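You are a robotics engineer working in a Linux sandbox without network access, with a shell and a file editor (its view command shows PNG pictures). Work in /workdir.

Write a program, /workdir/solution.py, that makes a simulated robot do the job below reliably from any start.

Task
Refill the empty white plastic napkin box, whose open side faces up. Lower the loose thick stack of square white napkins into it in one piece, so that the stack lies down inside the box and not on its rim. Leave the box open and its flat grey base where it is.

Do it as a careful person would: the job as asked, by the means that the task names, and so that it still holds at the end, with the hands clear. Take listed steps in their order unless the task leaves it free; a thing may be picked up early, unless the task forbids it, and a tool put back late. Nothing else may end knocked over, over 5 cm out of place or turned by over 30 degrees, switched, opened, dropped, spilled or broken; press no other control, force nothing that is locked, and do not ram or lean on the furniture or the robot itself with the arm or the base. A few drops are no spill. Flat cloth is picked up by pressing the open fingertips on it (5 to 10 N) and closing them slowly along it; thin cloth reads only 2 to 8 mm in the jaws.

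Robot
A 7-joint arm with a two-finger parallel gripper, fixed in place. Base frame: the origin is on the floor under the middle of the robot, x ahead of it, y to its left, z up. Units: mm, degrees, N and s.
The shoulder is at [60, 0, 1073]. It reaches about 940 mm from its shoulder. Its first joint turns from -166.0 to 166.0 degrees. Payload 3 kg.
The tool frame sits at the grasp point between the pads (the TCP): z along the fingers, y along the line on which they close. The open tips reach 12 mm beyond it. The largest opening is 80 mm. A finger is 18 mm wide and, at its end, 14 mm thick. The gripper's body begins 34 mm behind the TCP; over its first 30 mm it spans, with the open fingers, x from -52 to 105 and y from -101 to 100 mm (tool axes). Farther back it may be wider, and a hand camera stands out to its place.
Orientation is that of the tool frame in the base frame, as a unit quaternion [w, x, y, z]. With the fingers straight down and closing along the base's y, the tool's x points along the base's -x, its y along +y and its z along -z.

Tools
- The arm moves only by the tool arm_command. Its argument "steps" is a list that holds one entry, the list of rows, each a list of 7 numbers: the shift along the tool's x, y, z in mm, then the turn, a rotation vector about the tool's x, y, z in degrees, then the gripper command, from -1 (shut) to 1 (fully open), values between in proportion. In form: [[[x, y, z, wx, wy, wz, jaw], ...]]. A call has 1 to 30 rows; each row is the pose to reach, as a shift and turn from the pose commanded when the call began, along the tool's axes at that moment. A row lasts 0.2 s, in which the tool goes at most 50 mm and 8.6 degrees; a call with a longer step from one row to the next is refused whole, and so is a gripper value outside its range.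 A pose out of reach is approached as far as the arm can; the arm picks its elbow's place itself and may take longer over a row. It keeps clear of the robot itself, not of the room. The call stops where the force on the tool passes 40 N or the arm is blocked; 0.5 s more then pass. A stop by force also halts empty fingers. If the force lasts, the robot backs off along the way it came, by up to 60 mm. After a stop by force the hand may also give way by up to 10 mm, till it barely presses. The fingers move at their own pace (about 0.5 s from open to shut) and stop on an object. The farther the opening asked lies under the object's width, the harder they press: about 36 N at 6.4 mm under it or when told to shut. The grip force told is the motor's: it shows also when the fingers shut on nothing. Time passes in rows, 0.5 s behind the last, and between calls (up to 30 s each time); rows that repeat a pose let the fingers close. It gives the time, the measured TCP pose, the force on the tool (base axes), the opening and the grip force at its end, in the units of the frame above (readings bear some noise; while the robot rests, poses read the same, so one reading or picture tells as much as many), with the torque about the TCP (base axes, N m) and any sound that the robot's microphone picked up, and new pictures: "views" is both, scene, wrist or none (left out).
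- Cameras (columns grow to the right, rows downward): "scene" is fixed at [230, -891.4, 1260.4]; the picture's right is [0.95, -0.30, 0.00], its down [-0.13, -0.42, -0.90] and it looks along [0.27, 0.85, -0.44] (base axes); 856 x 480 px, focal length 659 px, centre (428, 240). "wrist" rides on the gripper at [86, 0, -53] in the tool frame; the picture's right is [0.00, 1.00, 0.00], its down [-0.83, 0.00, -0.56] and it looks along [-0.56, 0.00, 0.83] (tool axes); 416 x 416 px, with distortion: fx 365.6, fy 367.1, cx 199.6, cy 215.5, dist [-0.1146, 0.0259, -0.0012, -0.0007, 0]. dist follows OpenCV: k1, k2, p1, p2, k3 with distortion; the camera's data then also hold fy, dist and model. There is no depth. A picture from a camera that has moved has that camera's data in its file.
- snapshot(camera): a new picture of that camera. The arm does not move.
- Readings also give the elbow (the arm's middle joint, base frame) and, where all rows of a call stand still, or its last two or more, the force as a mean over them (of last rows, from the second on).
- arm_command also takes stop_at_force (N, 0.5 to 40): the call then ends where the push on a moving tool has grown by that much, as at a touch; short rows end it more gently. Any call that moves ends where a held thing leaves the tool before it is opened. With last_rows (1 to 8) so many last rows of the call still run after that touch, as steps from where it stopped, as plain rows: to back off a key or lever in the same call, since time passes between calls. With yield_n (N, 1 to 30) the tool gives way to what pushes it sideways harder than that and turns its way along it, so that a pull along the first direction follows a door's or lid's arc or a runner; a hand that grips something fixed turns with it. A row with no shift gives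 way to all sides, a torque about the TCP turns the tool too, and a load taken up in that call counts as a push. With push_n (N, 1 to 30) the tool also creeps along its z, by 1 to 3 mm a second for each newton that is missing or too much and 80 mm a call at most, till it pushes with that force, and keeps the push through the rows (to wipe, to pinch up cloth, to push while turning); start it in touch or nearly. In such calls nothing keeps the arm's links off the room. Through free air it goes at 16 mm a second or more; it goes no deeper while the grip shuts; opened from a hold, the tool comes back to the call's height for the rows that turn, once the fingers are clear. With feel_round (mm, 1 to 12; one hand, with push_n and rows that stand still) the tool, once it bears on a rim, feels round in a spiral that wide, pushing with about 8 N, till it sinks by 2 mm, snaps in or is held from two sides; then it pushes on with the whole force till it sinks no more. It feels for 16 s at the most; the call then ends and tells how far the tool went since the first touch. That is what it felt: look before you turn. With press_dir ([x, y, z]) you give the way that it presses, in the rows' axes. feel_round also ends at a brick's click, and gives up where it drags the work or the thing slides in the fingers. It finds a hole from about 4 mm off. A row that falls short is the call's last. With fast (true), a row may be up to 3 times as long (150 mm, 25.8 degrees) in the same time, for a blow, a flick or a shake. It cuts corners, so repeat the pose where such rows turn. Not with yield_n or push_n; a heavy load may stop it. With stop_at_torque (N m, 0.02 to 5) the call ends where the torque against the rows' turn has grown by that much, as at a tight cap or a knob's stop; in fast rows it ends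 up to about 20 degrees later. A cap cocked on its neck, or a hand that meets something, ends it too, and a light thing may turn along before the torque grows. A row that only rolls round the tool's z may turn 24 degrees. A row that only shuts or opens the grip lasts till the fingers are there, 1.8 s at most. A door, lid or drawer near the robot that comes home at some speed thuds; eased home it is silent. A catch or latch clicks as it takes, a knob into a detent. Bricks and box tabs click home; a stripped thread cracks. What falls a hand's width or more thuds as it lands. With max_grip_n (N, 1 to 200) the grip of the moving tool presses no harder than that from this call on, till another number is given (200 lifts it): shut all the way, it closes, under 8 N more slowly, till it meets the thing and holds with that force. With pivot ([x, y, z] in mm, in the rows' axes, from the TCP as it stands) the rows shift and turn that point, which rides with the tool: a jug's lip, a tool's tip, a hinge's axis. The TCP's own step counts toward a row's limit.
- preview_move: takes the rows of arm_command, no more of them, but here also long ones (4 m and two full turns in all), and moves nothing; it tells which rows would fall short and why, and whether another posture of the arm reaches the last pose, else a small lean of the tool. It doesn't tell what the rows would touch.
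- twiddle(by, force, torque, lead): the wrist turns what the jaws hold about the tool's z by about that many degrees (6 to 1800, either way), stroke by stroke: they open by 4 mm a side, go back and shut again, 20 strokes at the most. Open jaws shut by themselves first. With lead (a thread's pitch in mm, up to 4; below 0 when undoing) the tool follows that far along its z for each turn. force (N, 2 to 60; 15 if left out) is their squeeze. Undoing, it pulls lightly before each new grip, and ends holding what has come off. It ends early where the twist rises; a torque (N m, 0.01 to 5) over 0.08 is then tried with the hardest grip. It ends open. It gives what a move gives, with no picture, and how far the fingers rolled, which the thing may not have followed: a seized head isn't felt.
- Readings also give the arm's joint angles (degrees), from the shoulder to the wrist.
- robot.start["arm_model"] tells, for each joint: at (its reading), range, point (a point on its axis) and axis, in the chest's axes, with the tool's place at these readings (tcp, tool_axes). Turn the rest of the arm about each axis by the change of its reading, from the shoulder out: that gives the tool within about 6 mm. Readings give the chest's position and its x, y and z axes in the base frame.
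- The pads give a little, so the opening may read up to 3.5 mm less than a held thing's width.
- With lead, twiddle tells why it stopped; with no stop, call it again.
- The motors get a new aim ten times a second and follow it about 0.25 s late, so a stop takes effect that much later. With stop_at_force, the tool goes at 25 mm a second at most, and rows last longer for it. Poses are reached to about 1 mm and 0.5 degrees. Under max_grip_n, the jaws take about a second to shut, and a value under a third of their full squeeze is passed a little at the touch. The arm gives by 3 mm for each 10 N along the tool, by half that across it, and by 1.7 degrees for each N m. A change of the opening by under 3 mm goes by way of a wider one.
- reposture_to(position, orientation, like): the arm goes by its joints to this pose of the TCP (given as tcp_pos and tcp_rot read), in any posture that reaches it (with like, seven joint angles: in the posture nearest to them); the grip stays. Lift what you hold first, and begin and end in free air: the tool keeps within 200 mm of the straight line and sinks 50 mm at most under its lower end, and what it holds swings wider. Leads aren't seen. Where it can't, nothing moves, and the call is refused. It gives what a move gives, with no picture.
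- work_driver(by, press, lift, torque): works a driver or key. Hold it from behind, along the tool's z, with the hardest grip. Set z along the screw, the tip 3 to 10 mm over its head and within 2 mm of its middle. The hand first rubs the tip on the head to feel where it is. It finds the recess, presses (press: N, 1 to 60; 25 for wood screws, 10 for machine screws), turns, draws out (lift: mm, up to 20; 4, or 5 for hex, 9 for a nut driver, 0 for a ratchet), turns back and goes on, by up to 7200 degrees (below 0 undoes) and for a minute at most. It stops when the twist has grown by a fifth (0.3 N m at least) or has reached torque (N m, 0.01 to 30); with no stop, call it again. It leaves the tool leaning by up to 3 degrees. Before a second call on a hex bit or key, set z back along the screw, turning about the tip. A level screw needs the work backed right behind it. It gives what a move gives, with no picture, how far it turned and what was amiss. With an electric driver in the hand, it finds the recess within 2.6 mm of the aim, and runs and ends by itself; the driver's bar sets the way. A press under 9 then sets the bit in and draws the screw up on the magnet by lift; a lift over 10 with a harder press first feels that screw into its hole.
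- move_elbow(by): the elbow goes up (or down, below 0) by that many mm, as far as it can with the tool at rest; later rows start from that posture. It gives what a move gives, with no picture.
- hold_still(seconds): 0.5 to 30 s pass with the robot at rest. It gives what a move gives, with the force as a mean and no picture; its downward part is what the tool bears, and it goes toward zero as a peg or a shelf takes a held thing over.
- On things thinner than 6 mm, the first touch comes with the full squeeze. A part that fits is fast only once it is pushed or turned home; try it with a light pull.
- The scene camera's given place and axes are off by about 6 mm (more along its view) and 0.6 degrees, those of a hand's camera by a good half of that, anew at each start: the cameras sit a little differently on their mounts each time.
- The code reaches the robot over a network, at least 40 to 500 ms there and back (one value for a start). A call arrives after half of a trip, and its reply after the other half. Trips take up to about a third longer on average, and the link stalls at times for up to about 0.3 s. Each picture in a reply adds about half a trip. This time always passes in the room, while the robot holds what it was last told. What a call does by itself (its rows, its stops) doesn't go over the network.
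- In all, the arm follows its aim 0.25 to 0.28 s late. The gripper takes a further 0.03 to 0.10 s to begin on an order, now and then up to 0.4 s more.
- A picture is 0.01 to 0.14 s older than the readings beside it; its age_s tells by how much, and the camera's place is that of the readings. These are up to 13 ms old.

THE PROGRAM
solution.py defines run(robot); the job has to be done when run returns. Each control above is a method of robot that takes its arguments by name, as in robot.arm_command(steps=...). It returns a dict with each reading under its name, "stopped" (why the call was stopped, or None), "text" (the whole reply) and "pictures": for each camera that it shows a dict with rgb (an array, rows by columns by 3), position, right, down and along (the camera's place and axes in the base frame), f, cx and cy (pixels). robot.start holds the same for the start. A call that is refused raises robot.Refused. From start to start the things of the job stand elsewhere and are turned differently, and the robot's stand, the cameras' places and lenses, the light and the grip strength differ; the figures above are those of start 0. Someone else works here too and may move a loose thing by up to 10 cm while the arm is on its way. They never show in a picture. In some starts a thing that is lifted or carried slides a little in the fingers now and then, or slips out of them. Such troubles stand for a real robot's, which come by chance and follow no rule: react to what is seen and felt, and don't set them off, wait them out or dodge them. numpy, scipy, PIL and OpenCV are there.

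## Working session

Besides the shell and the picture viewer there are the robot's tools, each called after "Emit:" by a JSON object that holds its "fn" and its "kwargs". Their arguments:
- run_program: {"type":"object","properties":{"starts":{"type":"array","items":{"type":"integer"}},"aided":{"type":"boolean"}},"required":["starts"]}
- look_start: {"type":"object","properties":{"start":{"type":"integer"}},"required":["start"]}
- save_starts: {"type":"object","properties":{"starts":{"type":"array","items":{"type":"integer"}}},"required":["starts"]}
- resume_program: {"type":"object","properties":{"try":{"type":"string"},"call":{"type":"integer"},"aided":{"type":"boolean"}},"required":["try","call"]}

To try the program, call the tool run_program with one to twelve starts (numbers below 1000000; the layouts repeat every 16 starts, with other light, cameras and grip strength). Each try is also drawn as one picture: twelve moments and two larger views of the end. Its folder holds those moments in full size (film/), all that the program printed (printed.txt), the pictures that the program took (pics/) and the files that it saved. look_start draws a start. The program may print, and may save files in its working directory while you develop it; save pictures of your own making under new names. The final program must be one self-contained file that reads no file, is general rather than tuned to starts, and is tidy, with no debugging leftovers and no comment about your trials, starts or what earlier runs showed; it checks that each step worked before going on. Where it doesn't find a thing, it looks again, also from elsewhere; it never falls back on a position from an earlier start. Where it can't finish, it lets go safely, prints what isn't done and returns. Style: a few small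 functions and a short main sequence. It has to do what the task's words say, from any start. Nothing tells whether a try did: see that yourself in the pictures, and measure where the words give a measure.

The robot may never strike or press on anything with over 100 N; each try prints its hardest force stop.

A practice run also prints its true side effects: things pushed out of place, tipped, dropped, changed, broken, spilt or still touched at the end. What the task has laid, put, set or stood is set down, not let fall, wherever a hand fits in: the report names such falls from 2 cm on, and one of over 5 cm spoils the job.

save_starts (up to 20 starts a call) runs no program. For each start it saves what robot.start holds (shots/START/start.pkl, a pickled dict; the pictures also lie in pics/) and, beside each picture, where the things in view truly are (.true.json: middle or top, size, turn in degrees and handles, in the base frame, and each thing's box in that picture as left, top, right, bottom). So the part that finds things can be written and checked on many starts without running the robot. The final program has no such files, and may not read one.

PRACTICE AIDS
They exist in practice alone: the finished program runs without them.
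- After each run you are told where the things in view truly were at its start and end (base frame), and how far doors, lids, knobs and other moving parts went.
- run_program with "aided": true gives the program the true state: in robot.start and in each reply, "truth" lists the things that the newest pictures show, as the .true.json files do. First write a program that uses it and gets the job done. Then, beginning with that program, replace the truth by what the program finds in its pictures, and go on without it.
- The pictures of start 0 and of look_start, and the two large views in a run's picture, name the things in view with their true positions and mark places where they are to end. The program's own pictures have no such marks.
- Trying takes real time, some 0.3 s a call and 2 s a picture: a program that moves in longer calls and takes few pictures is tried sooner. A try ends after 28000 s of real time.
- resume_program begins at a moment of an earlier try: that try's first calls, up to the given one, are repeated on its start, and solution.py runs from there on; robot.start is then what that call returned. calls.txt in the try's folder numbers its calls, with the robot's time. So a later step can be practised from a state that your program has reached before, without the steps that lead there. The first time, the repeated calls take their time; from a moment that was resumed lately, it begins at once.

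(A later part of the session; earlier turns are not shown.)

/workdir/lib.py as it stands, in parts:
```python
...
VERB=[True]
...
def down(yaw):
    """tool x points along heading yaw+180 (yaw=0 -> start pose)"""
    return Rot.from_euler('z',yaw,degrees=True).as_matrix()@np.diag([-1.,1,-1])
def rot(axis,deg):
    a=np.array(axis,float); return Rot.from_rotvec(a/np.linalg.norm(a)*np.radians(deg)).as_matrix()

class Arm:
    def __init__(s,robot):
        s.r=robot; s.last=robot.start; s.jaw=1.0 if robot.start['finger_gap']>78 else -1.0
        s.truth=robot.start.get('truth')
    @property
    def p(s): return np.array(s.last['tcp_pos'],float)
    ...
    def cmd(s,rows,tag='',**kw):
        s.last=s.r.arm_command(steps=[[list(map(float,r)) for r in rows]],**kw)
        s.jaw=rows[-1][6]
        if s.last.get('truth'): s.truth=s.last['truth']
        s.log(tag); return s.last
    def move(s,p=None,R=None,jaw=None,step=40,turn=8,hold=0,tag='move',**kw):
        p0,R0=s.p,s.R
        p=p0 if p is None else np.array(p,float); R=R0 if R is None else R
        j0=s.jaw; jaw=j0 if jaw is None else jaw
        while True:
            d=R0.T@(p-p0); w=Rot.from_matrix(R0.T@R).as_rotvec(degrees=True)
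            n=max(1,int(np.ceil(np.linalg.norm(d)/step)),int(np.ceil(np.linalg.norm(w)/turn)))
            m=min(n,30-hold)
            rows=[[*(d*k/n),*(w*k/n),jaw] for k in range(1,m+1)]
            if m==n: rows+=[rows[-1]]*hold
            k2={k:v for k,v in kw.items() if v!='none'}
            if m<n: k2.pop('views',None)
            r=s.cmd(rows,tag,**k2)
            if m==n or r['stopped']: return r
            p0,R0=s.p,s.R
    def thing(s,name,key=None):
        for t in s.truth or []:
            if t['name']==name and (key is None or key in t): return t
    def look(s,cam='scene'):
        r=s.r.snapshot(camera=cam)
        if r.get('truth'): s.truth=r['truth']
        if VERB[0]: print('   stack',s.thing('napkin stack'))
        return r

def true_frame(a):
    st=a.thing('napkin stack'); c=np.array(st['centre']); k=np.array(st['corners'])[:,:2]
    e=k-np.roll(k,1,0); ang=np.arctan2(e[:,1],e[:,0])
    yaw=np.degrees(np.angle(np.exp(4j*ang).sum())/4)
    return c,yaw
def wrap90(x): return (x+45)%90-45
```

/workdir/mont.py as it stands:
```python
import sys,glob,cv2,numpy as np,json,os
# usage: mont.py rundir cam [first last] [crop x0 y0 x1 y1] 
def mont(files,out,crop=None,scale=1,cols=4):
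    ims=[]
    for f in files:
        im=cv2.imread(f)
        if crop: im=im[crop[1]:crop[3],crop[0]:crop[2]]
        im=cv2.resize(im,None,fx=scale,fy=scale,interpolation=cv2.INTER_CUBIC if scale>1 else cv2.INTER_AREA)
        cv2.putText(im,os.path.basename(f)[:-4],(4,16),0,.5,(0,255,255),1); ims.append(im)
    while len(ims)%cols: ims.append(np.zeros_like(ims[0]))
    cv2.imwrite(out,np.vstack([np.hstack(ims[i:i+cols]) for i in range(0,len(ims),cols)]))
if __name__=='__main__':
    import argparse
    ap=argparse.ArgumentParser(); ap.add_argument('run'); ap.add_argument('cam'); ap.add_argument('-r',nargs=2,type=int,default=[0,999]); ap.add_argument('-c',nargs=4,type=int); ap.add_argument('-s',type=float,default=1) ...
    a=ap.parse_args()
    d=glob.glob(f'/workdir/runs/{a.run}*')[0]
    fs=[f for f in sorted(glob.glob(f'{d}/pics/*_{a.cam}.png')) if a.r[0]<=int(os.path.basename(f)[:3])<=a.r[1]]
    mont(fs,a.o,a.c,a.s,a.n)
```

```bash
cd /workdir; cat runs/005_start0/printed.txt | cut -c1-170
```

```text
d0=47 z=772 f=20
   closed gap= 42.8 gf=18.3 c_in_tool=[-53.6   0.4   8.9] dyaw=  0.1 top=9
   lifted gap= 42.9 gf=17.7 c_in_tool=[-54.4   0.2  12.3] dyaw=  0.1 top=11
   moved  gap= 42.9 gf=16.7 c_in_tool=[-53.3   0.1  12. ] dyaw=  0.1 top=11
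d0=47 z=772 f=30
   closed gap=  5.9 gf=31.3 c_in_tool=[-75.2   2.1   3.9] dyaw=  1.9 top=14
   lifted gap=  5.9 gf=31.1 c_in_tool=[-75.    3.3  10.3] dyaw=  2.0 top=14
   moved  gap=  5.9 gf=31.1 c_in_tool=[-74.9   3.2  10.5] dyaw=  2.2 top=14
d0=58 z=772 f=10
   closed gap= 47.1 gf= 6.7 c_in_tool=[-55.9   0.5   5.6] dyaw=  0.5 top=11
   lifted gap= 43.2 gf= 7.2 c_in_tool=[-54.2   1.   24.7] dyaw=  2.0 top=20
   moved  gap= 43.2 gf= 7.5 c_in_tool=[-54.1   0.5  25.5] dyaw=  2.0 top=20
move       t=53.4 p=[ 480.2 -156.3  784.3] F=[ 0.3 -0.4 -0.8] T=[0.04, -0.01, 0.0] gap=32.2 gf=0.2 stop=stopped in row 8: the held thing left the tool; the commanded pose
d0=58 z=772 f=20
   closed gap= 27.1 gf=18.9 c_in_tool=[-63.3   0.2   1. ] dyaw=  0.8 top=18
   lifted gap= 27.1 gf=19.1 c_in_tool=[-63.5   0.9   3.4] dyaw=  1.0 top=18
   moved  gap= 27.1 gf=18.6 c_in_tool=[-63.6   1.7   3.3] dyaw=  1.1 top=18
d0=58 z=772 f=30
   closed gap= 27.1 gf=25.8 c_in_tool=[-62.7   0.6   5. ] dyaw=  0.7 top=14
   lifted gap= 27.1 gf=25.4 c_in_tool=[-63.    0.9   7.4] dyaw=  0.7 top=14
   moved  gap= 27.1 gf=25.1 c_in_tool=[-62.2   0.8   7.4] dyaw=  0.7 top=14
d0=58 z=772 f=200
   closed gap=  9.9 gf=36.0 c_in_tool=[-71.7   1.7   5.2] dyaw=  0.9 top=13
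   lifted gap=  9.8 gf=36.3 c_in_tool=[-71.4   0.6   9.4] dyaw=  0.2 top=13
   moved  gap=  9.8 gf=35.8 c_in_tool=[-70.6   0.3   9.3] dyaw=  0.2 top=13
d0=65 z=772 f=15
   closed gap= 12.6 gf=12.7 c_in_tool=[-71.8   0.7   7.7] dyaw=  0.8 top=10
   lifted gap= 12.6 gf=12.3 c_in_tool=[-71.2  -0.1  12.3] dyaw= -0.4 top=10
   moved  gap= 12.6 gf=12.5 c_in_tool=[-71.5  -0.7  12.1] dyaw= -0.3 top=10
d0=65 z=772 f=200
   closed gap= 23.8 gf=36.1 c_in_tool=[-61.8   0.5   6.2] dyaw=  0.6 top=11
   lifted gap= 23.8 gf=35.9 c_in_tool=[-62.5   0.4   5.8] dyaw=  0.7 top=11
   moved  gap= 23.8 gf=35.9 c_in_tool=[-62.1   0.4   6.3] dyaw=  0.4 top=11
d0=47 z=782 f=20
   closed gap= 41.9 gf=16.7 c_in_tool=[-53.4   0.4  15.3] dyaw=  0.3 top=3
   lifted gap= 40.7 gf=17.8 c_in_tool=[-53.5   0.7  19.5] dyaw=  0.8 top=2
   moved  gap= 40.7 gf=18.3 c_in_tool=[-53.8   0.5  18.9] dyaw=  0.8 top=3
d0=47 z=782 f=30
   closed gap= 24.2 gf=25.8 c_in_tool=[-61.9   1.   13.8] dyaw=  1.2 top=4
   lifted gap= 24.1 gf=26.1 c_in_tool=[-61.2   1.   17.9] dyaw=  1.1 top=3
   moved  gap= 24.1 gf=25.6 c_in_tool=[-61.5   1.4  17.6] dyaw=  0.8 top=3
d0=58 z=782 f=10
   closed gap= 30.7 gf= 7.0 c_in_tool=[-62.3   0.8  15. ] dyaw=  0.2 top=3
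   lifted gap= 29.1 gf= 6.6 c_in_tool=[-56.7   0.7  36.6] dyaw=  1.9 top=8
   moved  gap= 29.1 gf= 6.4 c_in_tool=[-57.1   0.2  36.3] dyaw=  2.1 top=9
d0=58 z=782 f=20
   closed gap= 26.2 gf=18.2 c_in_tool=[-62.2   0.4  14.9] dyaw=  0.3 top=3
   lifted gap= 26.2 gf=18.0 c_in_tool=[-61.7   0.7  17.2] dyaw=  0.4 top=3
   moved  gap= 26.2 gf=18.4 c_in_tool=[-62.3   0.8  17.4] dyaw=  0.3 top=4
d0=58 z=782 f=30
   closed gap= 24.2 gf=26.9 c_in_tool=[-62.2   1.1  13.7] dyaw=  0.6 top=4
   lifted gap= 24.2 gf=26.2 c_in_tool=[-61.9   1.5  17.2] dyaw=  0.7 top=5
   moved  gap= 24.2 gf=26.8 c_in_tool=[-61.1   1.6  16.9] dyaw=  0.5 top=4
d0=58 z=782 f=200
   closed gap= 20.5 gf=33.5 c_in_tool=[-62.1   1.1  16.7] dyaw=  0.3 top=2
   lifted gap= 20.5 gf=33.5 c_in_tool=[-61.7   0.6  17.9] dyaw=  0.3 top=2
   moved  gap= 20.5 gf=33.0 c_in_tool=[-61.1   1.2  18.7] dyaw=  0.5 top=2
d0=65 z=782 f=15
   closed gap= 23.4 gf=12.6 c_in_tool=[-65.1   1.3  13.8] dyaw=  1.4 top=3
   lifted gap= 21.6 gf=12.2 c_in_tool=[-59.6   0.5  35.3] dyaw=  2.8 top=8
   moved  gap= 21.6 gf=12.4 c_in_tool=[-60.2   1.5  35.1] dyaw=  3.1 top=8
d0=65 z=782 f=200
   closed gap= 16.9 gf=36.0 c_in_tool=[-64.9  -0.4  15.1] dyaw= -0.5 top=3
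   lifted gap= 15.7 gf=36.4 c_in_tool=[-58.9  -0.7  34.7] dyaw= -1.2 top=6
   moved  gap= 15.6 gf=36.7 c_in_tool=[-59.5  -0.2  34.8] dyaw= -1.2 top=6
```

```bash
cd /workdir; ls runs/005_start0/pics/*wrist.png | wc -l; python3 - <<'EOF'
import glob,mont
f=sorted(glob.glob('/workdir/runs/005_start0/pics/*wrist.png'))[1:]
f=f[1::2]
mont.mont([f[i] for i in (3,8,9,11,12,14)],'/tmp/m.png',None,1,3)
EOF
```

```text
33
```

View /tmp/m.png

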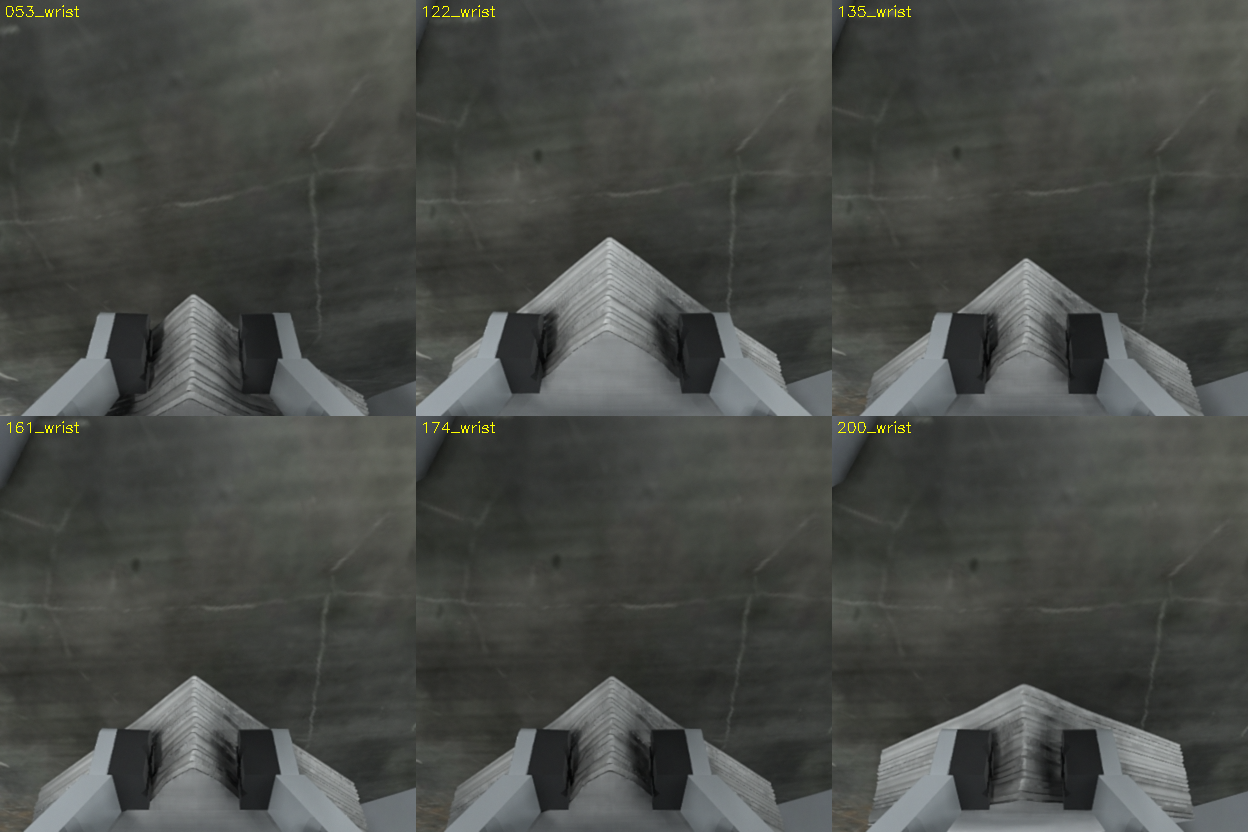

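```bash
cd /workdir; python3 - <<'EOF'
s=open('lib.py').read()
s=s.replace("""        s.truth=robot.start.get('truth')
""","""        s.truth=robot.start.get('truth'); s.cp,s.cR=s.p,s.R
""")
s=s.replace("""        s.jaw=rows[-1][6]
""","""        s.jaw=rows[-1][6]
        if s.last['stopped'] or 'push_n' in kw: s.cp,s.cR=s.p,s.R
        else:
            s.cp=s.cp+s.cR@np.array(rows[-1][:3],float); s.cR=s.cR@Rot.from_rotvec(rows[-1][3:6],degrees=True).as_matrix()
""")
s=s.replace("        p0,R0=s.p,s.R\n        p=p0","        p0,R0=s.cp,s.cR\n        p=p0").replace("            p0,R0=s.p,s.R\n","            p0,R0=s.cp,s.cR\n")
open('lib.py','w').write(s)
EOF
cat > solution.py <<'EOF'
import sys; sys.path.insert(0,'/workdir')
from lib import *
def rel(a,head):
    a.look(); c,yaw=true_frame(a); R=a.R; d=R.T@(c-a.p)
    print(f"gap={a.last['finger_gap']:5.1f} gf={a.last['finger_force']:4.1f} c_in_tool={d} dyaw={wrap90(yaw+45-head):5.1f} cmd err={a.p-a.cp}")
    return d,wrap90(yaw+45-head)
def run(robot):
    a=Arm(robot)
    box=a.thing('napkin box','centre')
    c,yaw=true_frame(a)
    head=yaw+45
    R=down(head); u=R[:,0]
    g=c+u*60
    a.move([g[0],g[1],830],R,jaw=.6)
    a.move([g[0],g[1],782],R,step=10,hold=4)
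    a.move(jaw=-1,hold=10,max_grip_n=24,views='wrist')
    rel(a,head)
    a.move(a.cp*[1,1,0]+[0,0,872],step=10,hold=3)
    d,dy=rel(a,head)
    h2=head+wrap90(box['yaw']+45-head)-dy
    tilt=12
    R2=down(h2)@rot([0,1,0],tilt)
    print(R2)
    b=np.array(box['centre'])
    p=b-R2@d; p[2]=885
    a.move(p,R2,step=15,turn=3,hold=3,views='both')
    p[2]=850
    a.move(p,step=5,hold=2,views='both'); a.look()
    p[2]=815
    a.move(p,step=2,stop_at_force=3,views='both'); a.look()
    a.move(a.cp+[0,0,1.5],hold=2)
    g0=a.last['finger_gap']
    for gap in (g0-2,g0+2,g0+6,g0+10,g0+16):
        a.move(jaw=gap/40-1,hold=3,views='wrist'); a.look()
    a.move(a.cp+[0,0,80],views='both'); a.look()
    print(a.truth)
EOF
```

```text
(no output)
```

Emit:
{"fn": "run_program", "kwargs": {"starts": [0], "aided": true}}

```text
start 0: the program ran to its end; ended at 36 s after 24 calls; force stops 0; side effects: none; picture: runs/006_start0/film.png
truly, at the start (base frame, mm): napkin stack middle [520.0, -100.0, 767.0]; napkin box top [499.0, -327.0, 753.0], turned -65.0 degrees; napkin box middle [499.0, -327.0, 780.0], turned -65.0 degrees
truly, at the end (base frame, mm): napkin stack middle [502.0, -327.0, 769.0]; napkin box top [500.0, -326.0, 753.0], turned -64.0 degrees; napkin box middle [500.0, -326.0, 780.0], turned -64.0 degrees
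e': [501.0, -326.0, 794.0], 'corners': [[567.0, -356.0, 781.0], [525.0, -258.0, 790.0], [432.0, -304.0, 790.0], [476.0, -395.0, 797.0]], 'top_z': 829.0}
move       t=25.4 p=[ 481.4 -380.1  825.3] F=[-0.3  1.1 -0.5] T=[-0.03, 0.06, 0.0] gap=26.7 gf=18.9 stop=None
move       t=26.8 p=[ 481.3 -380.1  825.2] F=[ 0.3  0.1 -0.8] T=[0.01, 0.0, 0.0] gap=27.7 gf=16.5 stop=None
   stack {'name': 'napkin stack', 'centre': [501.0, -326.0, 796.0], 'corners': [[567.0, -355.0, 782.0], [525.0, -257.0, 791.0], [432.0, -303.0, 792.0], [476.0, -395.0, 799.0]], 'top_z': 831.0}
move       t=29.0 p=[ 480.9 -380.3  825.4] F=[-0.4 -0.1  0.1] T=[0.03, -0.02, -0.01] gap=28.0 gf=0.0 stop=None
   stack {'name': 'napkin stack', 'centre': [502.0, -327.0, 769.0], 'corners': [[571.0, -349.0, 785.0], [523.0, -258.0, 774.0], [433.0, -305.0, 765.0], [479.0, -397.0, 786.0]], 'top_z': 786.0}
move       t=30.7 p=[ 480.9 -380.3  825.5] F=[-0.5  0.2  0. ] T=[-0.01, -0.01, 0.0] gap=32.3 gf=0.0 stop=None
   stack {'name': 'napkin stack', 'centre': [502.0, -327.0, 769.0], 'corners': [[571.0, -349.0, 785.0], [523.0, -258.0, 774.0], [433.0, -305.0, 765.0], [479.0, -397.0, 786.0]], 'top_z': 786.0}
move       t=32.6 p=[ 481.  -379.9  825.4] F=[ 0.3  0.  -0.6] T=[0.02, 0.01, 0.0] gap=36.0 gf=0.1 stop=None
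   stack {'name': 'napkin stack', 'centre': [502.0, -327.0, 769.0], 'corners': [[571.0, -349.0, 785.0], [523.0, -258.0, 774.0], [433.0, -305.0, 765.0], [479.0, -397.0, 786.0]], 'top_z': 786.0}
move       t=34.5 p=[ 481.  -379.9  825.4] F=[-1.2 -0.9 -0.2] T=[-0.02, 0.01, 0.02] gap=42.2 gf=0.0 stop=None
   stack {'name': 'napkin stack', 'centre': [502.0, -327.0, 769.0], 'corners': [[571.0, -349.0, 785.0], [523.0, -258.0, 774.0], [433.0, -305.0, 765.0], [479.0, -397.0, 786.0]], 'top_z': 786.0}
move       t=35.7 p=[ 481.2 -379.9  907.1] F=[-0.4  0.5 -0.7] T=[-0.02, 0.01, 0.01] gap=42.2 gf=0.0 stop=None
   stack {'name': 'napkin stack', 'centre': [502.0, -327.0, 769.0], 'corners': [[571.0, -349.0, 785.0], [523.0, -258.0, 774.0], [433.0, -305.0, 765.0], [479.0, -397.0, 786.0]], 'top_z': 786.0}
[{'name': 'napkin stack', 'centre': [502.0, -327.0, 769.0], 'corners': [[571.0, -349.0, 785.0], [523.0, -258.0, 774.0], [433.0, -305.0, 765.0], [479.0, -397.0, 786.0]], 'top_z': 786.0}, {'name': 'napkin box', 'top': [500.0, -326.0, 753.0], 'size': [111.0, 111.0], 'yaw': -64.0}, {'name': 'napkin box', 'centre': [500.0, -326.0, 780.0], 'size': [116.0, 116.0, 60.0], 'yaw': -64.0, 'tilt': 0, 'foot_top_z': [750.0, 810.0]}]
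```

```bash
cd /workdir; cat runs/006_start0/printed.txt | cut -c1-200;  python3 mont.py 006 wrist -r 1 99 -n 4 -s 0.8
```

```text
move       t=2.7 p=[ 480.9 -146.4  827.7] F=[ 0.4  0.2 -0.2] T=[0.02, -0.02, 0.01] gap=64.1 gf=0.0 stop=None
move       t=5.2 p=[ 480.9 -145.8  780.8] F=[0.2 0.5 0.1] T=[0.0, 0.01, 0.02] gap=64.1 gf=0.1 stop=None
move       t=9.4 p=[ 481.  -145.7  781.7] F=[-0.2  0.5  0.2] T=[0.03, 0.03, 0.02] gap=26.8 gf=18.8 stop=None
   stack {'name': 'napkin stack', 'centre': [519.0, -97.0, 768.0], 'corners': [[576.0, -142.0, 753.0], [563.0, -39.0, 771.0], [462.0, -53.0, 763.0], [475.0, -153.0, 785.0]], 'top_z': 785.0}
gap= 26.8 gf=18.8 c_in_tool=[-61.8   0.7  13.6] dyaw=  0.7 cmd err=[-1.7  1.3 -0.3]
move       t=12.7 p=[ 481.7 -147.5  871.8] F=[-0.6 -0.2  0.1] T=[-0.05, 0.0, 0.01] gap=26.8 gf=19.7 stop=None
   stack {'name': 'napkin stack', 'centre': [519.0, -99.0, 855.0], 'corners': [[576.0, -145.0, 841.0], [563.0, -41.0, 866.0], [462.0, -55.0, 861.0], [476.0, -156.0, 843.0]], 'top_z': 875.0}
gap= 26.8 gf=19.7 c_in_tool=[-61.2   1.1  16.7] dyaw=  0.8 cmd err=[-1.  -0.5 -0.2]
[[-0.3 -0.9 -0.1]
 [-0.9  0.4 -0.2]
 [ 0.2  0.  -1. ]]
move       t=17.3 p=[ 480.2 -380.9  884.9] F=[0.5 1.2 0.6] T=[0.01, 0.0, -0.03] gap=26.7 gf=18.7 stop=None
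move       t=19.8 p=[ 480.3 -379.9  850.1] F=[-0.3 -0.3 -0.6] T=[-0.03, 0.02, -0.01] gap=26.7 gf=18.7 stop=None
   stack {'name': 'napkin stack', 'centre': [500.0, -326.0, 821.0], 'corners': [[567.0, -356.0, 807.0], [525.0, -257.0, 816.0], [433.0, -301.0, 827.0], [475.0, -395.0, 824.0]], 'top_z': 855.0}
move       t=23.8 p=[ 481.2 -380.1  823.8] F=[-0.1 -0.9  0.3] T=[-0.05, 0.01, -0.01] gap=26.7 gf=18.9 stop=stopped in row 15: the force on the tool changed by as much as was asked; the commanded pose 
   stack {'name': 'napkin stack', 'centre': [501.0, -326.0, 794.0], 'corners': [[567.0, -356.0, 781.0], [525.0, -258.0, 790.0], [432.0, -304.0, 790.0], [476.0, -395.0, 797.0]], 'top_z': 829.0}
move       t=25.4 p=[ 481.4 -380.1  825.3] F=[-0.3  1.1 -0.5] T=[-0.03, 0.06, 0.0] gap=26.7 gf=18.9 stop=None
move       t=26.8 p=[ 481.3 -380.1  825.2] F=[ 0.3  0.1 -0.8] T=[0.01, 0.0, 0.0] gap=27.7 gf=16.5 stop=None
   stack {'name': 'napkin stack', 'centre': [501.0, -326.0, 796.0], 'corners': [[567.0, -355.0, 782.0], [525.0, -257.0, 791.0], [432.0, -303.0, 792.0], [476.0, -395.0, 799.0]], 'top_z': 831.0}
move       t=29.0 p=[ 480.9 -380.3  825.4] F=[-0.4 -0.1  0.1] T=[0.03, -0.02, -0.01] gap=28.0 gf=0.0 stop=None
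   stack {'name': 'napkin stack', 'centre': [502.0, -327.0, 769.0], 'corners': [[571.0, -349.0, 785.0], [523.0, -258.0, 774.0], [433.0, -305.0, 765.0], [479.0, -397.0, 786.0]], 'top_z': 786.0}
move       t=30.7 p=[ 480.9 -380.3  825.5] F=[-0.5  0.2  0. ] T=[-0.01, -0.01, 0.0] gap=32.3 gf=0.0 stop=None
   stack {'name': 'napkin stack', 'centre': [502.0, -327.0, 769.0], 'corners': [[571.0, -349.0, 785.0], [523.0, -258.0, 774.0], [433.0, -305.0, 765.0], [479.0, -397.0, 786.0]], 'top_z': 786.0}
move       t=32.6 p=[ 481.  -379.9  825.4] F=[ 0.3  0.  -0.6] T=[0.02, 0.01, 0.0] gap=36.0 gf=0.1 stop=None
   stack {'name': 'napkin stack', 'centre': [502.0, -327.0, 769.0], 'corners': [[571.0, -349.0, 785.0], [523.0, -258.0, 774.0], [433.0, -305.0, 765.0], [479.0, -397.0, 786.0]], 'top_z': 786.0}
move       t=34.5 p=[ 481.  -379.9  825.4] F=[-1.2 -0.9 -0.2] T=[-0.02, 0.01, 0.02] gap=42.2 gf=0.0 stop=None
   stack {'name': 'napkin stack', 'centre': [502.0, -327.0, 769.0], 'corners': [[571.0, -349.0, 785.0], [523.0, -258.0, 774.0], [433.0, -305.0, 765.0], [479.0, -397.0, 786.0]], 'top_z': 786.0}
move       t=35.7 p=[ 481.2 -379.9  907.1] F=[-0.4  0.5 -0.7] T=[-0.02, 0.01, 0.01] gap=42.2 gf=0.0 stop=None
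   stack {'name': 'napkin stack', 'centre': [502.0, -327.0, 769.0], 'corners': [[571.0, -349.0, 785.0], [523.0, -258.0, 774.0], [433.0, -305.0, 765.0], [479.0, -397.0, 786.0]], 'top_z': 786.0}
[{'name': 'napkin stack', 'centre': [502.0, -327.0, 769.0], 'corners': [[571.0, -349.0, 785.0], [523.0, -258.0, 774.0], [433.0, -305.0, 765.0], [479.0, -397.0, 786.0]], 'top_z': 786.0}, {'name': 'napk
```

View /tmp/m.png

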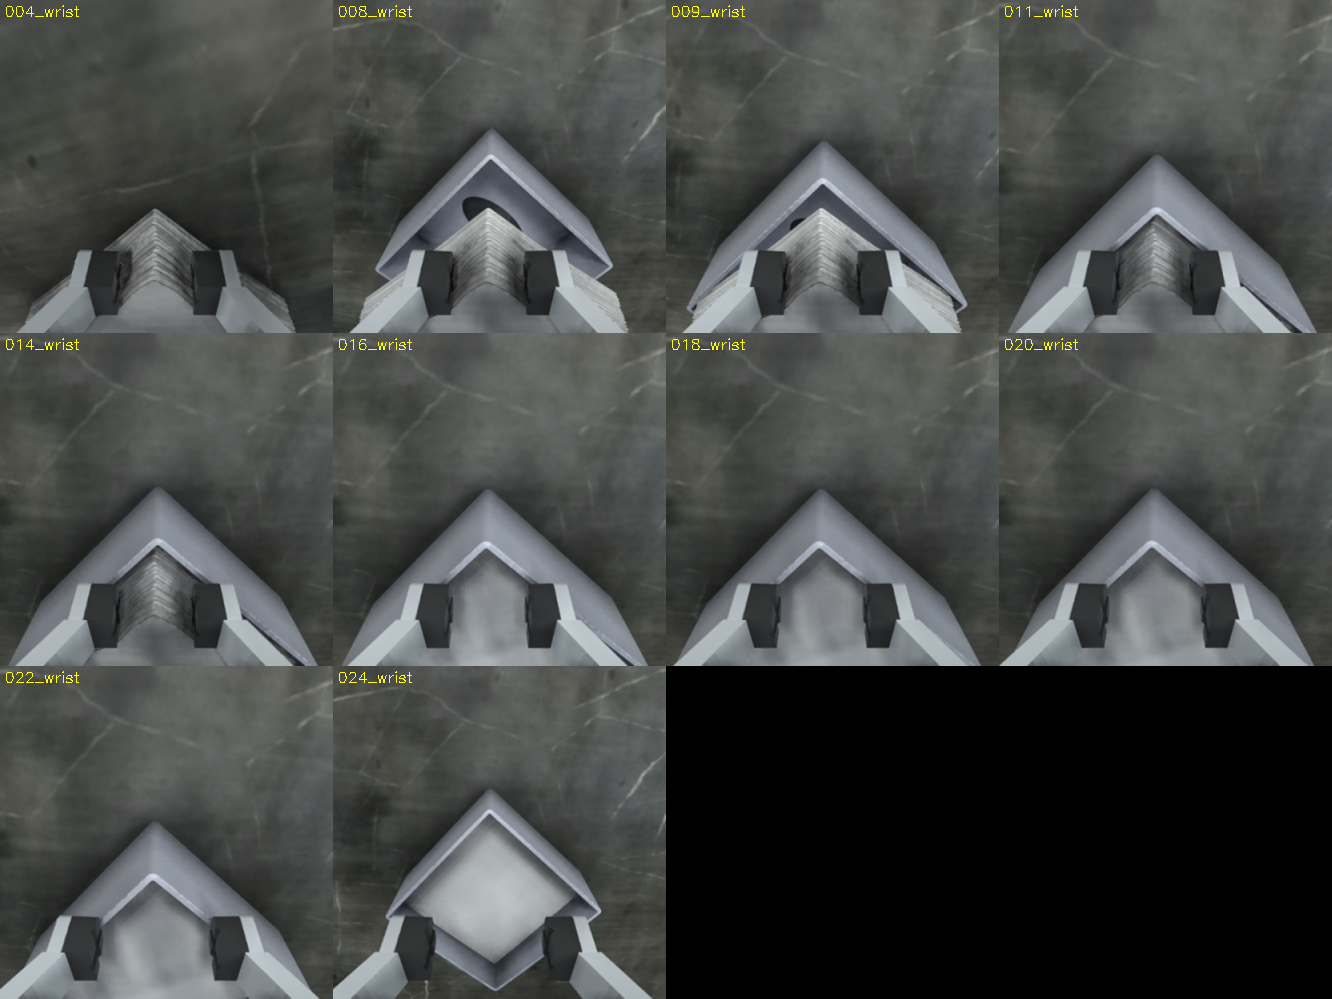

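```bash
cd /workdir; cat > solution.py <<'EOF'
import sys,pickle; sys.path.insert(0,'/workdir')
from lib import *
VERB[0]=False
REC=[]
def rec(a,tag):
    l=a.last
    REC.append(dict(tag=tag,pics=l['pictures'],p=a.p,R=a.R,truth=l.get('truth'),gap=l['finger_gap']))
    pickle.dump(REC,open('rec.pkl','wb'))
    st=a.thing('napkin stack'); bx=a.thing('napkin box','centre')
    print(f"{tag:8s} t={l['t']:.1f} err={a.p-a.cp} q7={l['joint angles'][6]} gap={l['finger_gap']} gf={l['finger_force']} stack={st and st['centre']} box={bx and (bx['centre'],bx['yaw'])}")
def rel(a,head):
    c,yaw=true_frame(a); R=a.R; d=R.T@(c-a.p)
    print(f"      c_in_tool={d} dyaw={wrap90(yaw+45-head):5.1f}")
    return d,wrap90(yaw+45-head)
def view(a,tag,t,head,dist,lean):
    R=down(head)@rot([0,1,0],lean)
    p=np.array(t,float)-dist*R@np.array([-.52,0,.854])-R@[86,0,-53]
    a.move(p,R,step=48,turn=8.4,hold=2,views='wrist'); rec(a,tag)
def run(robot):
    a=Arm(robot); rec(a,'start')
    st=a.thing('napkin stack'); box=a.thing('napkin box','centre')
    c=np.array(st['centre'])
    if box is None:
        phi=np.degrees(np.arctan2(c[1],c[0]-60))
        view(a,'seek',c+[80,-100,0],phi-20,480,10); box=a.thing('napkin box','centre')
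    S={}
    def upd():
        b=a.thing('napkin box','centre')
        if b: S['b']=np.array(b['centre'])+[0,0,30]; S['by']=b['yaw']
        if a.thing('napkin stack'): S['c'],S['cy']=true_frame(a)
    S['c']=c; upd()
    phi=np.degrees(np.arctan2(S['b'][1],S['b'][0]-60))
    view(a,'b1',S['b'],phi-60,340,25); upd()
    view(a,'b2',S['b'],phi,220,0); upd()
    view(a,'b3',S['b'],phi+75,280,20); upd()
    phi=np.degrees(np.arctan2(S['c'][1],S['c'][0]-60))
    view(a,'s1',S['c']+[0,0,17],phi+60,300,0); upd()
    head=phi+wrap90(S['cy']+45-phi)
    view(a,'s2',S['c']+[0,0,17],head,190,0); upd()
    for k in range(3):
        head=phi+wrap90(S['cy']+45-phi)
        R=down(head); g=S['c']+R[:,0]*60; c0=S['c']
        a.move([g[0],g[1],835],R,jaw=.6,hold=2,views='wrist'); rec(a,'pre'); upd()
        if np.linalg.norm(S['c']-c0)<3: break
    a.move([g[0],g[1],782],R,step=10,hold=2)
    a.move(jaw=-1,hold=5,max_grip_n=24,views='wrist'); rec(a,'grip'); rel(a,head)
    r=a.move(a.cp*[1,1,0]+[0,0,880],step=12,hold=2,views='wrist'); rec(a,'lift')
    d,dy=rel(a,head)
    if r['stopped']: a.look(); return
    phi=np.degrees(np.arctan2(S['b'][1],S['b'][0]-60))
    for k in range(3):
        h2=phi+wrap90(S['by']+45-phi)-dy
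        R2=down(h2)@rot([0,1,0],12); b0=S['b']
        p=S['b']-R2@d-down(h2)[:,0]*3; p[2]=885
        r=a.move(p,R2,step=20,turn=5,hold=2,views='both'); rec(a,'over'); upd()
        d,dy=rel(a,h2)
        if r['stopped']: return
        if np.linalg.norm(S['b']-b0)<3: break
    p=S['b']-R2@d-down(h2)[:,0]*2; p[2]=848
    a.move(p,step=6,hold=1,views='wrist'); rec(a,'mid'); rel(a,h2)
    p=S['b']-R2@d; p[2]=824.5
    a.move(p,step=4,hold=1,views='wrist'); rec(a,'low'); rel(a,h2)
    a.move(jaw=-.1,hold=3)
    a.move(a.cp+[0,0,50],jaw=1)
    view(a,'end',S['b'],h2,220,20)
EOF
```

```text
(no output)
```

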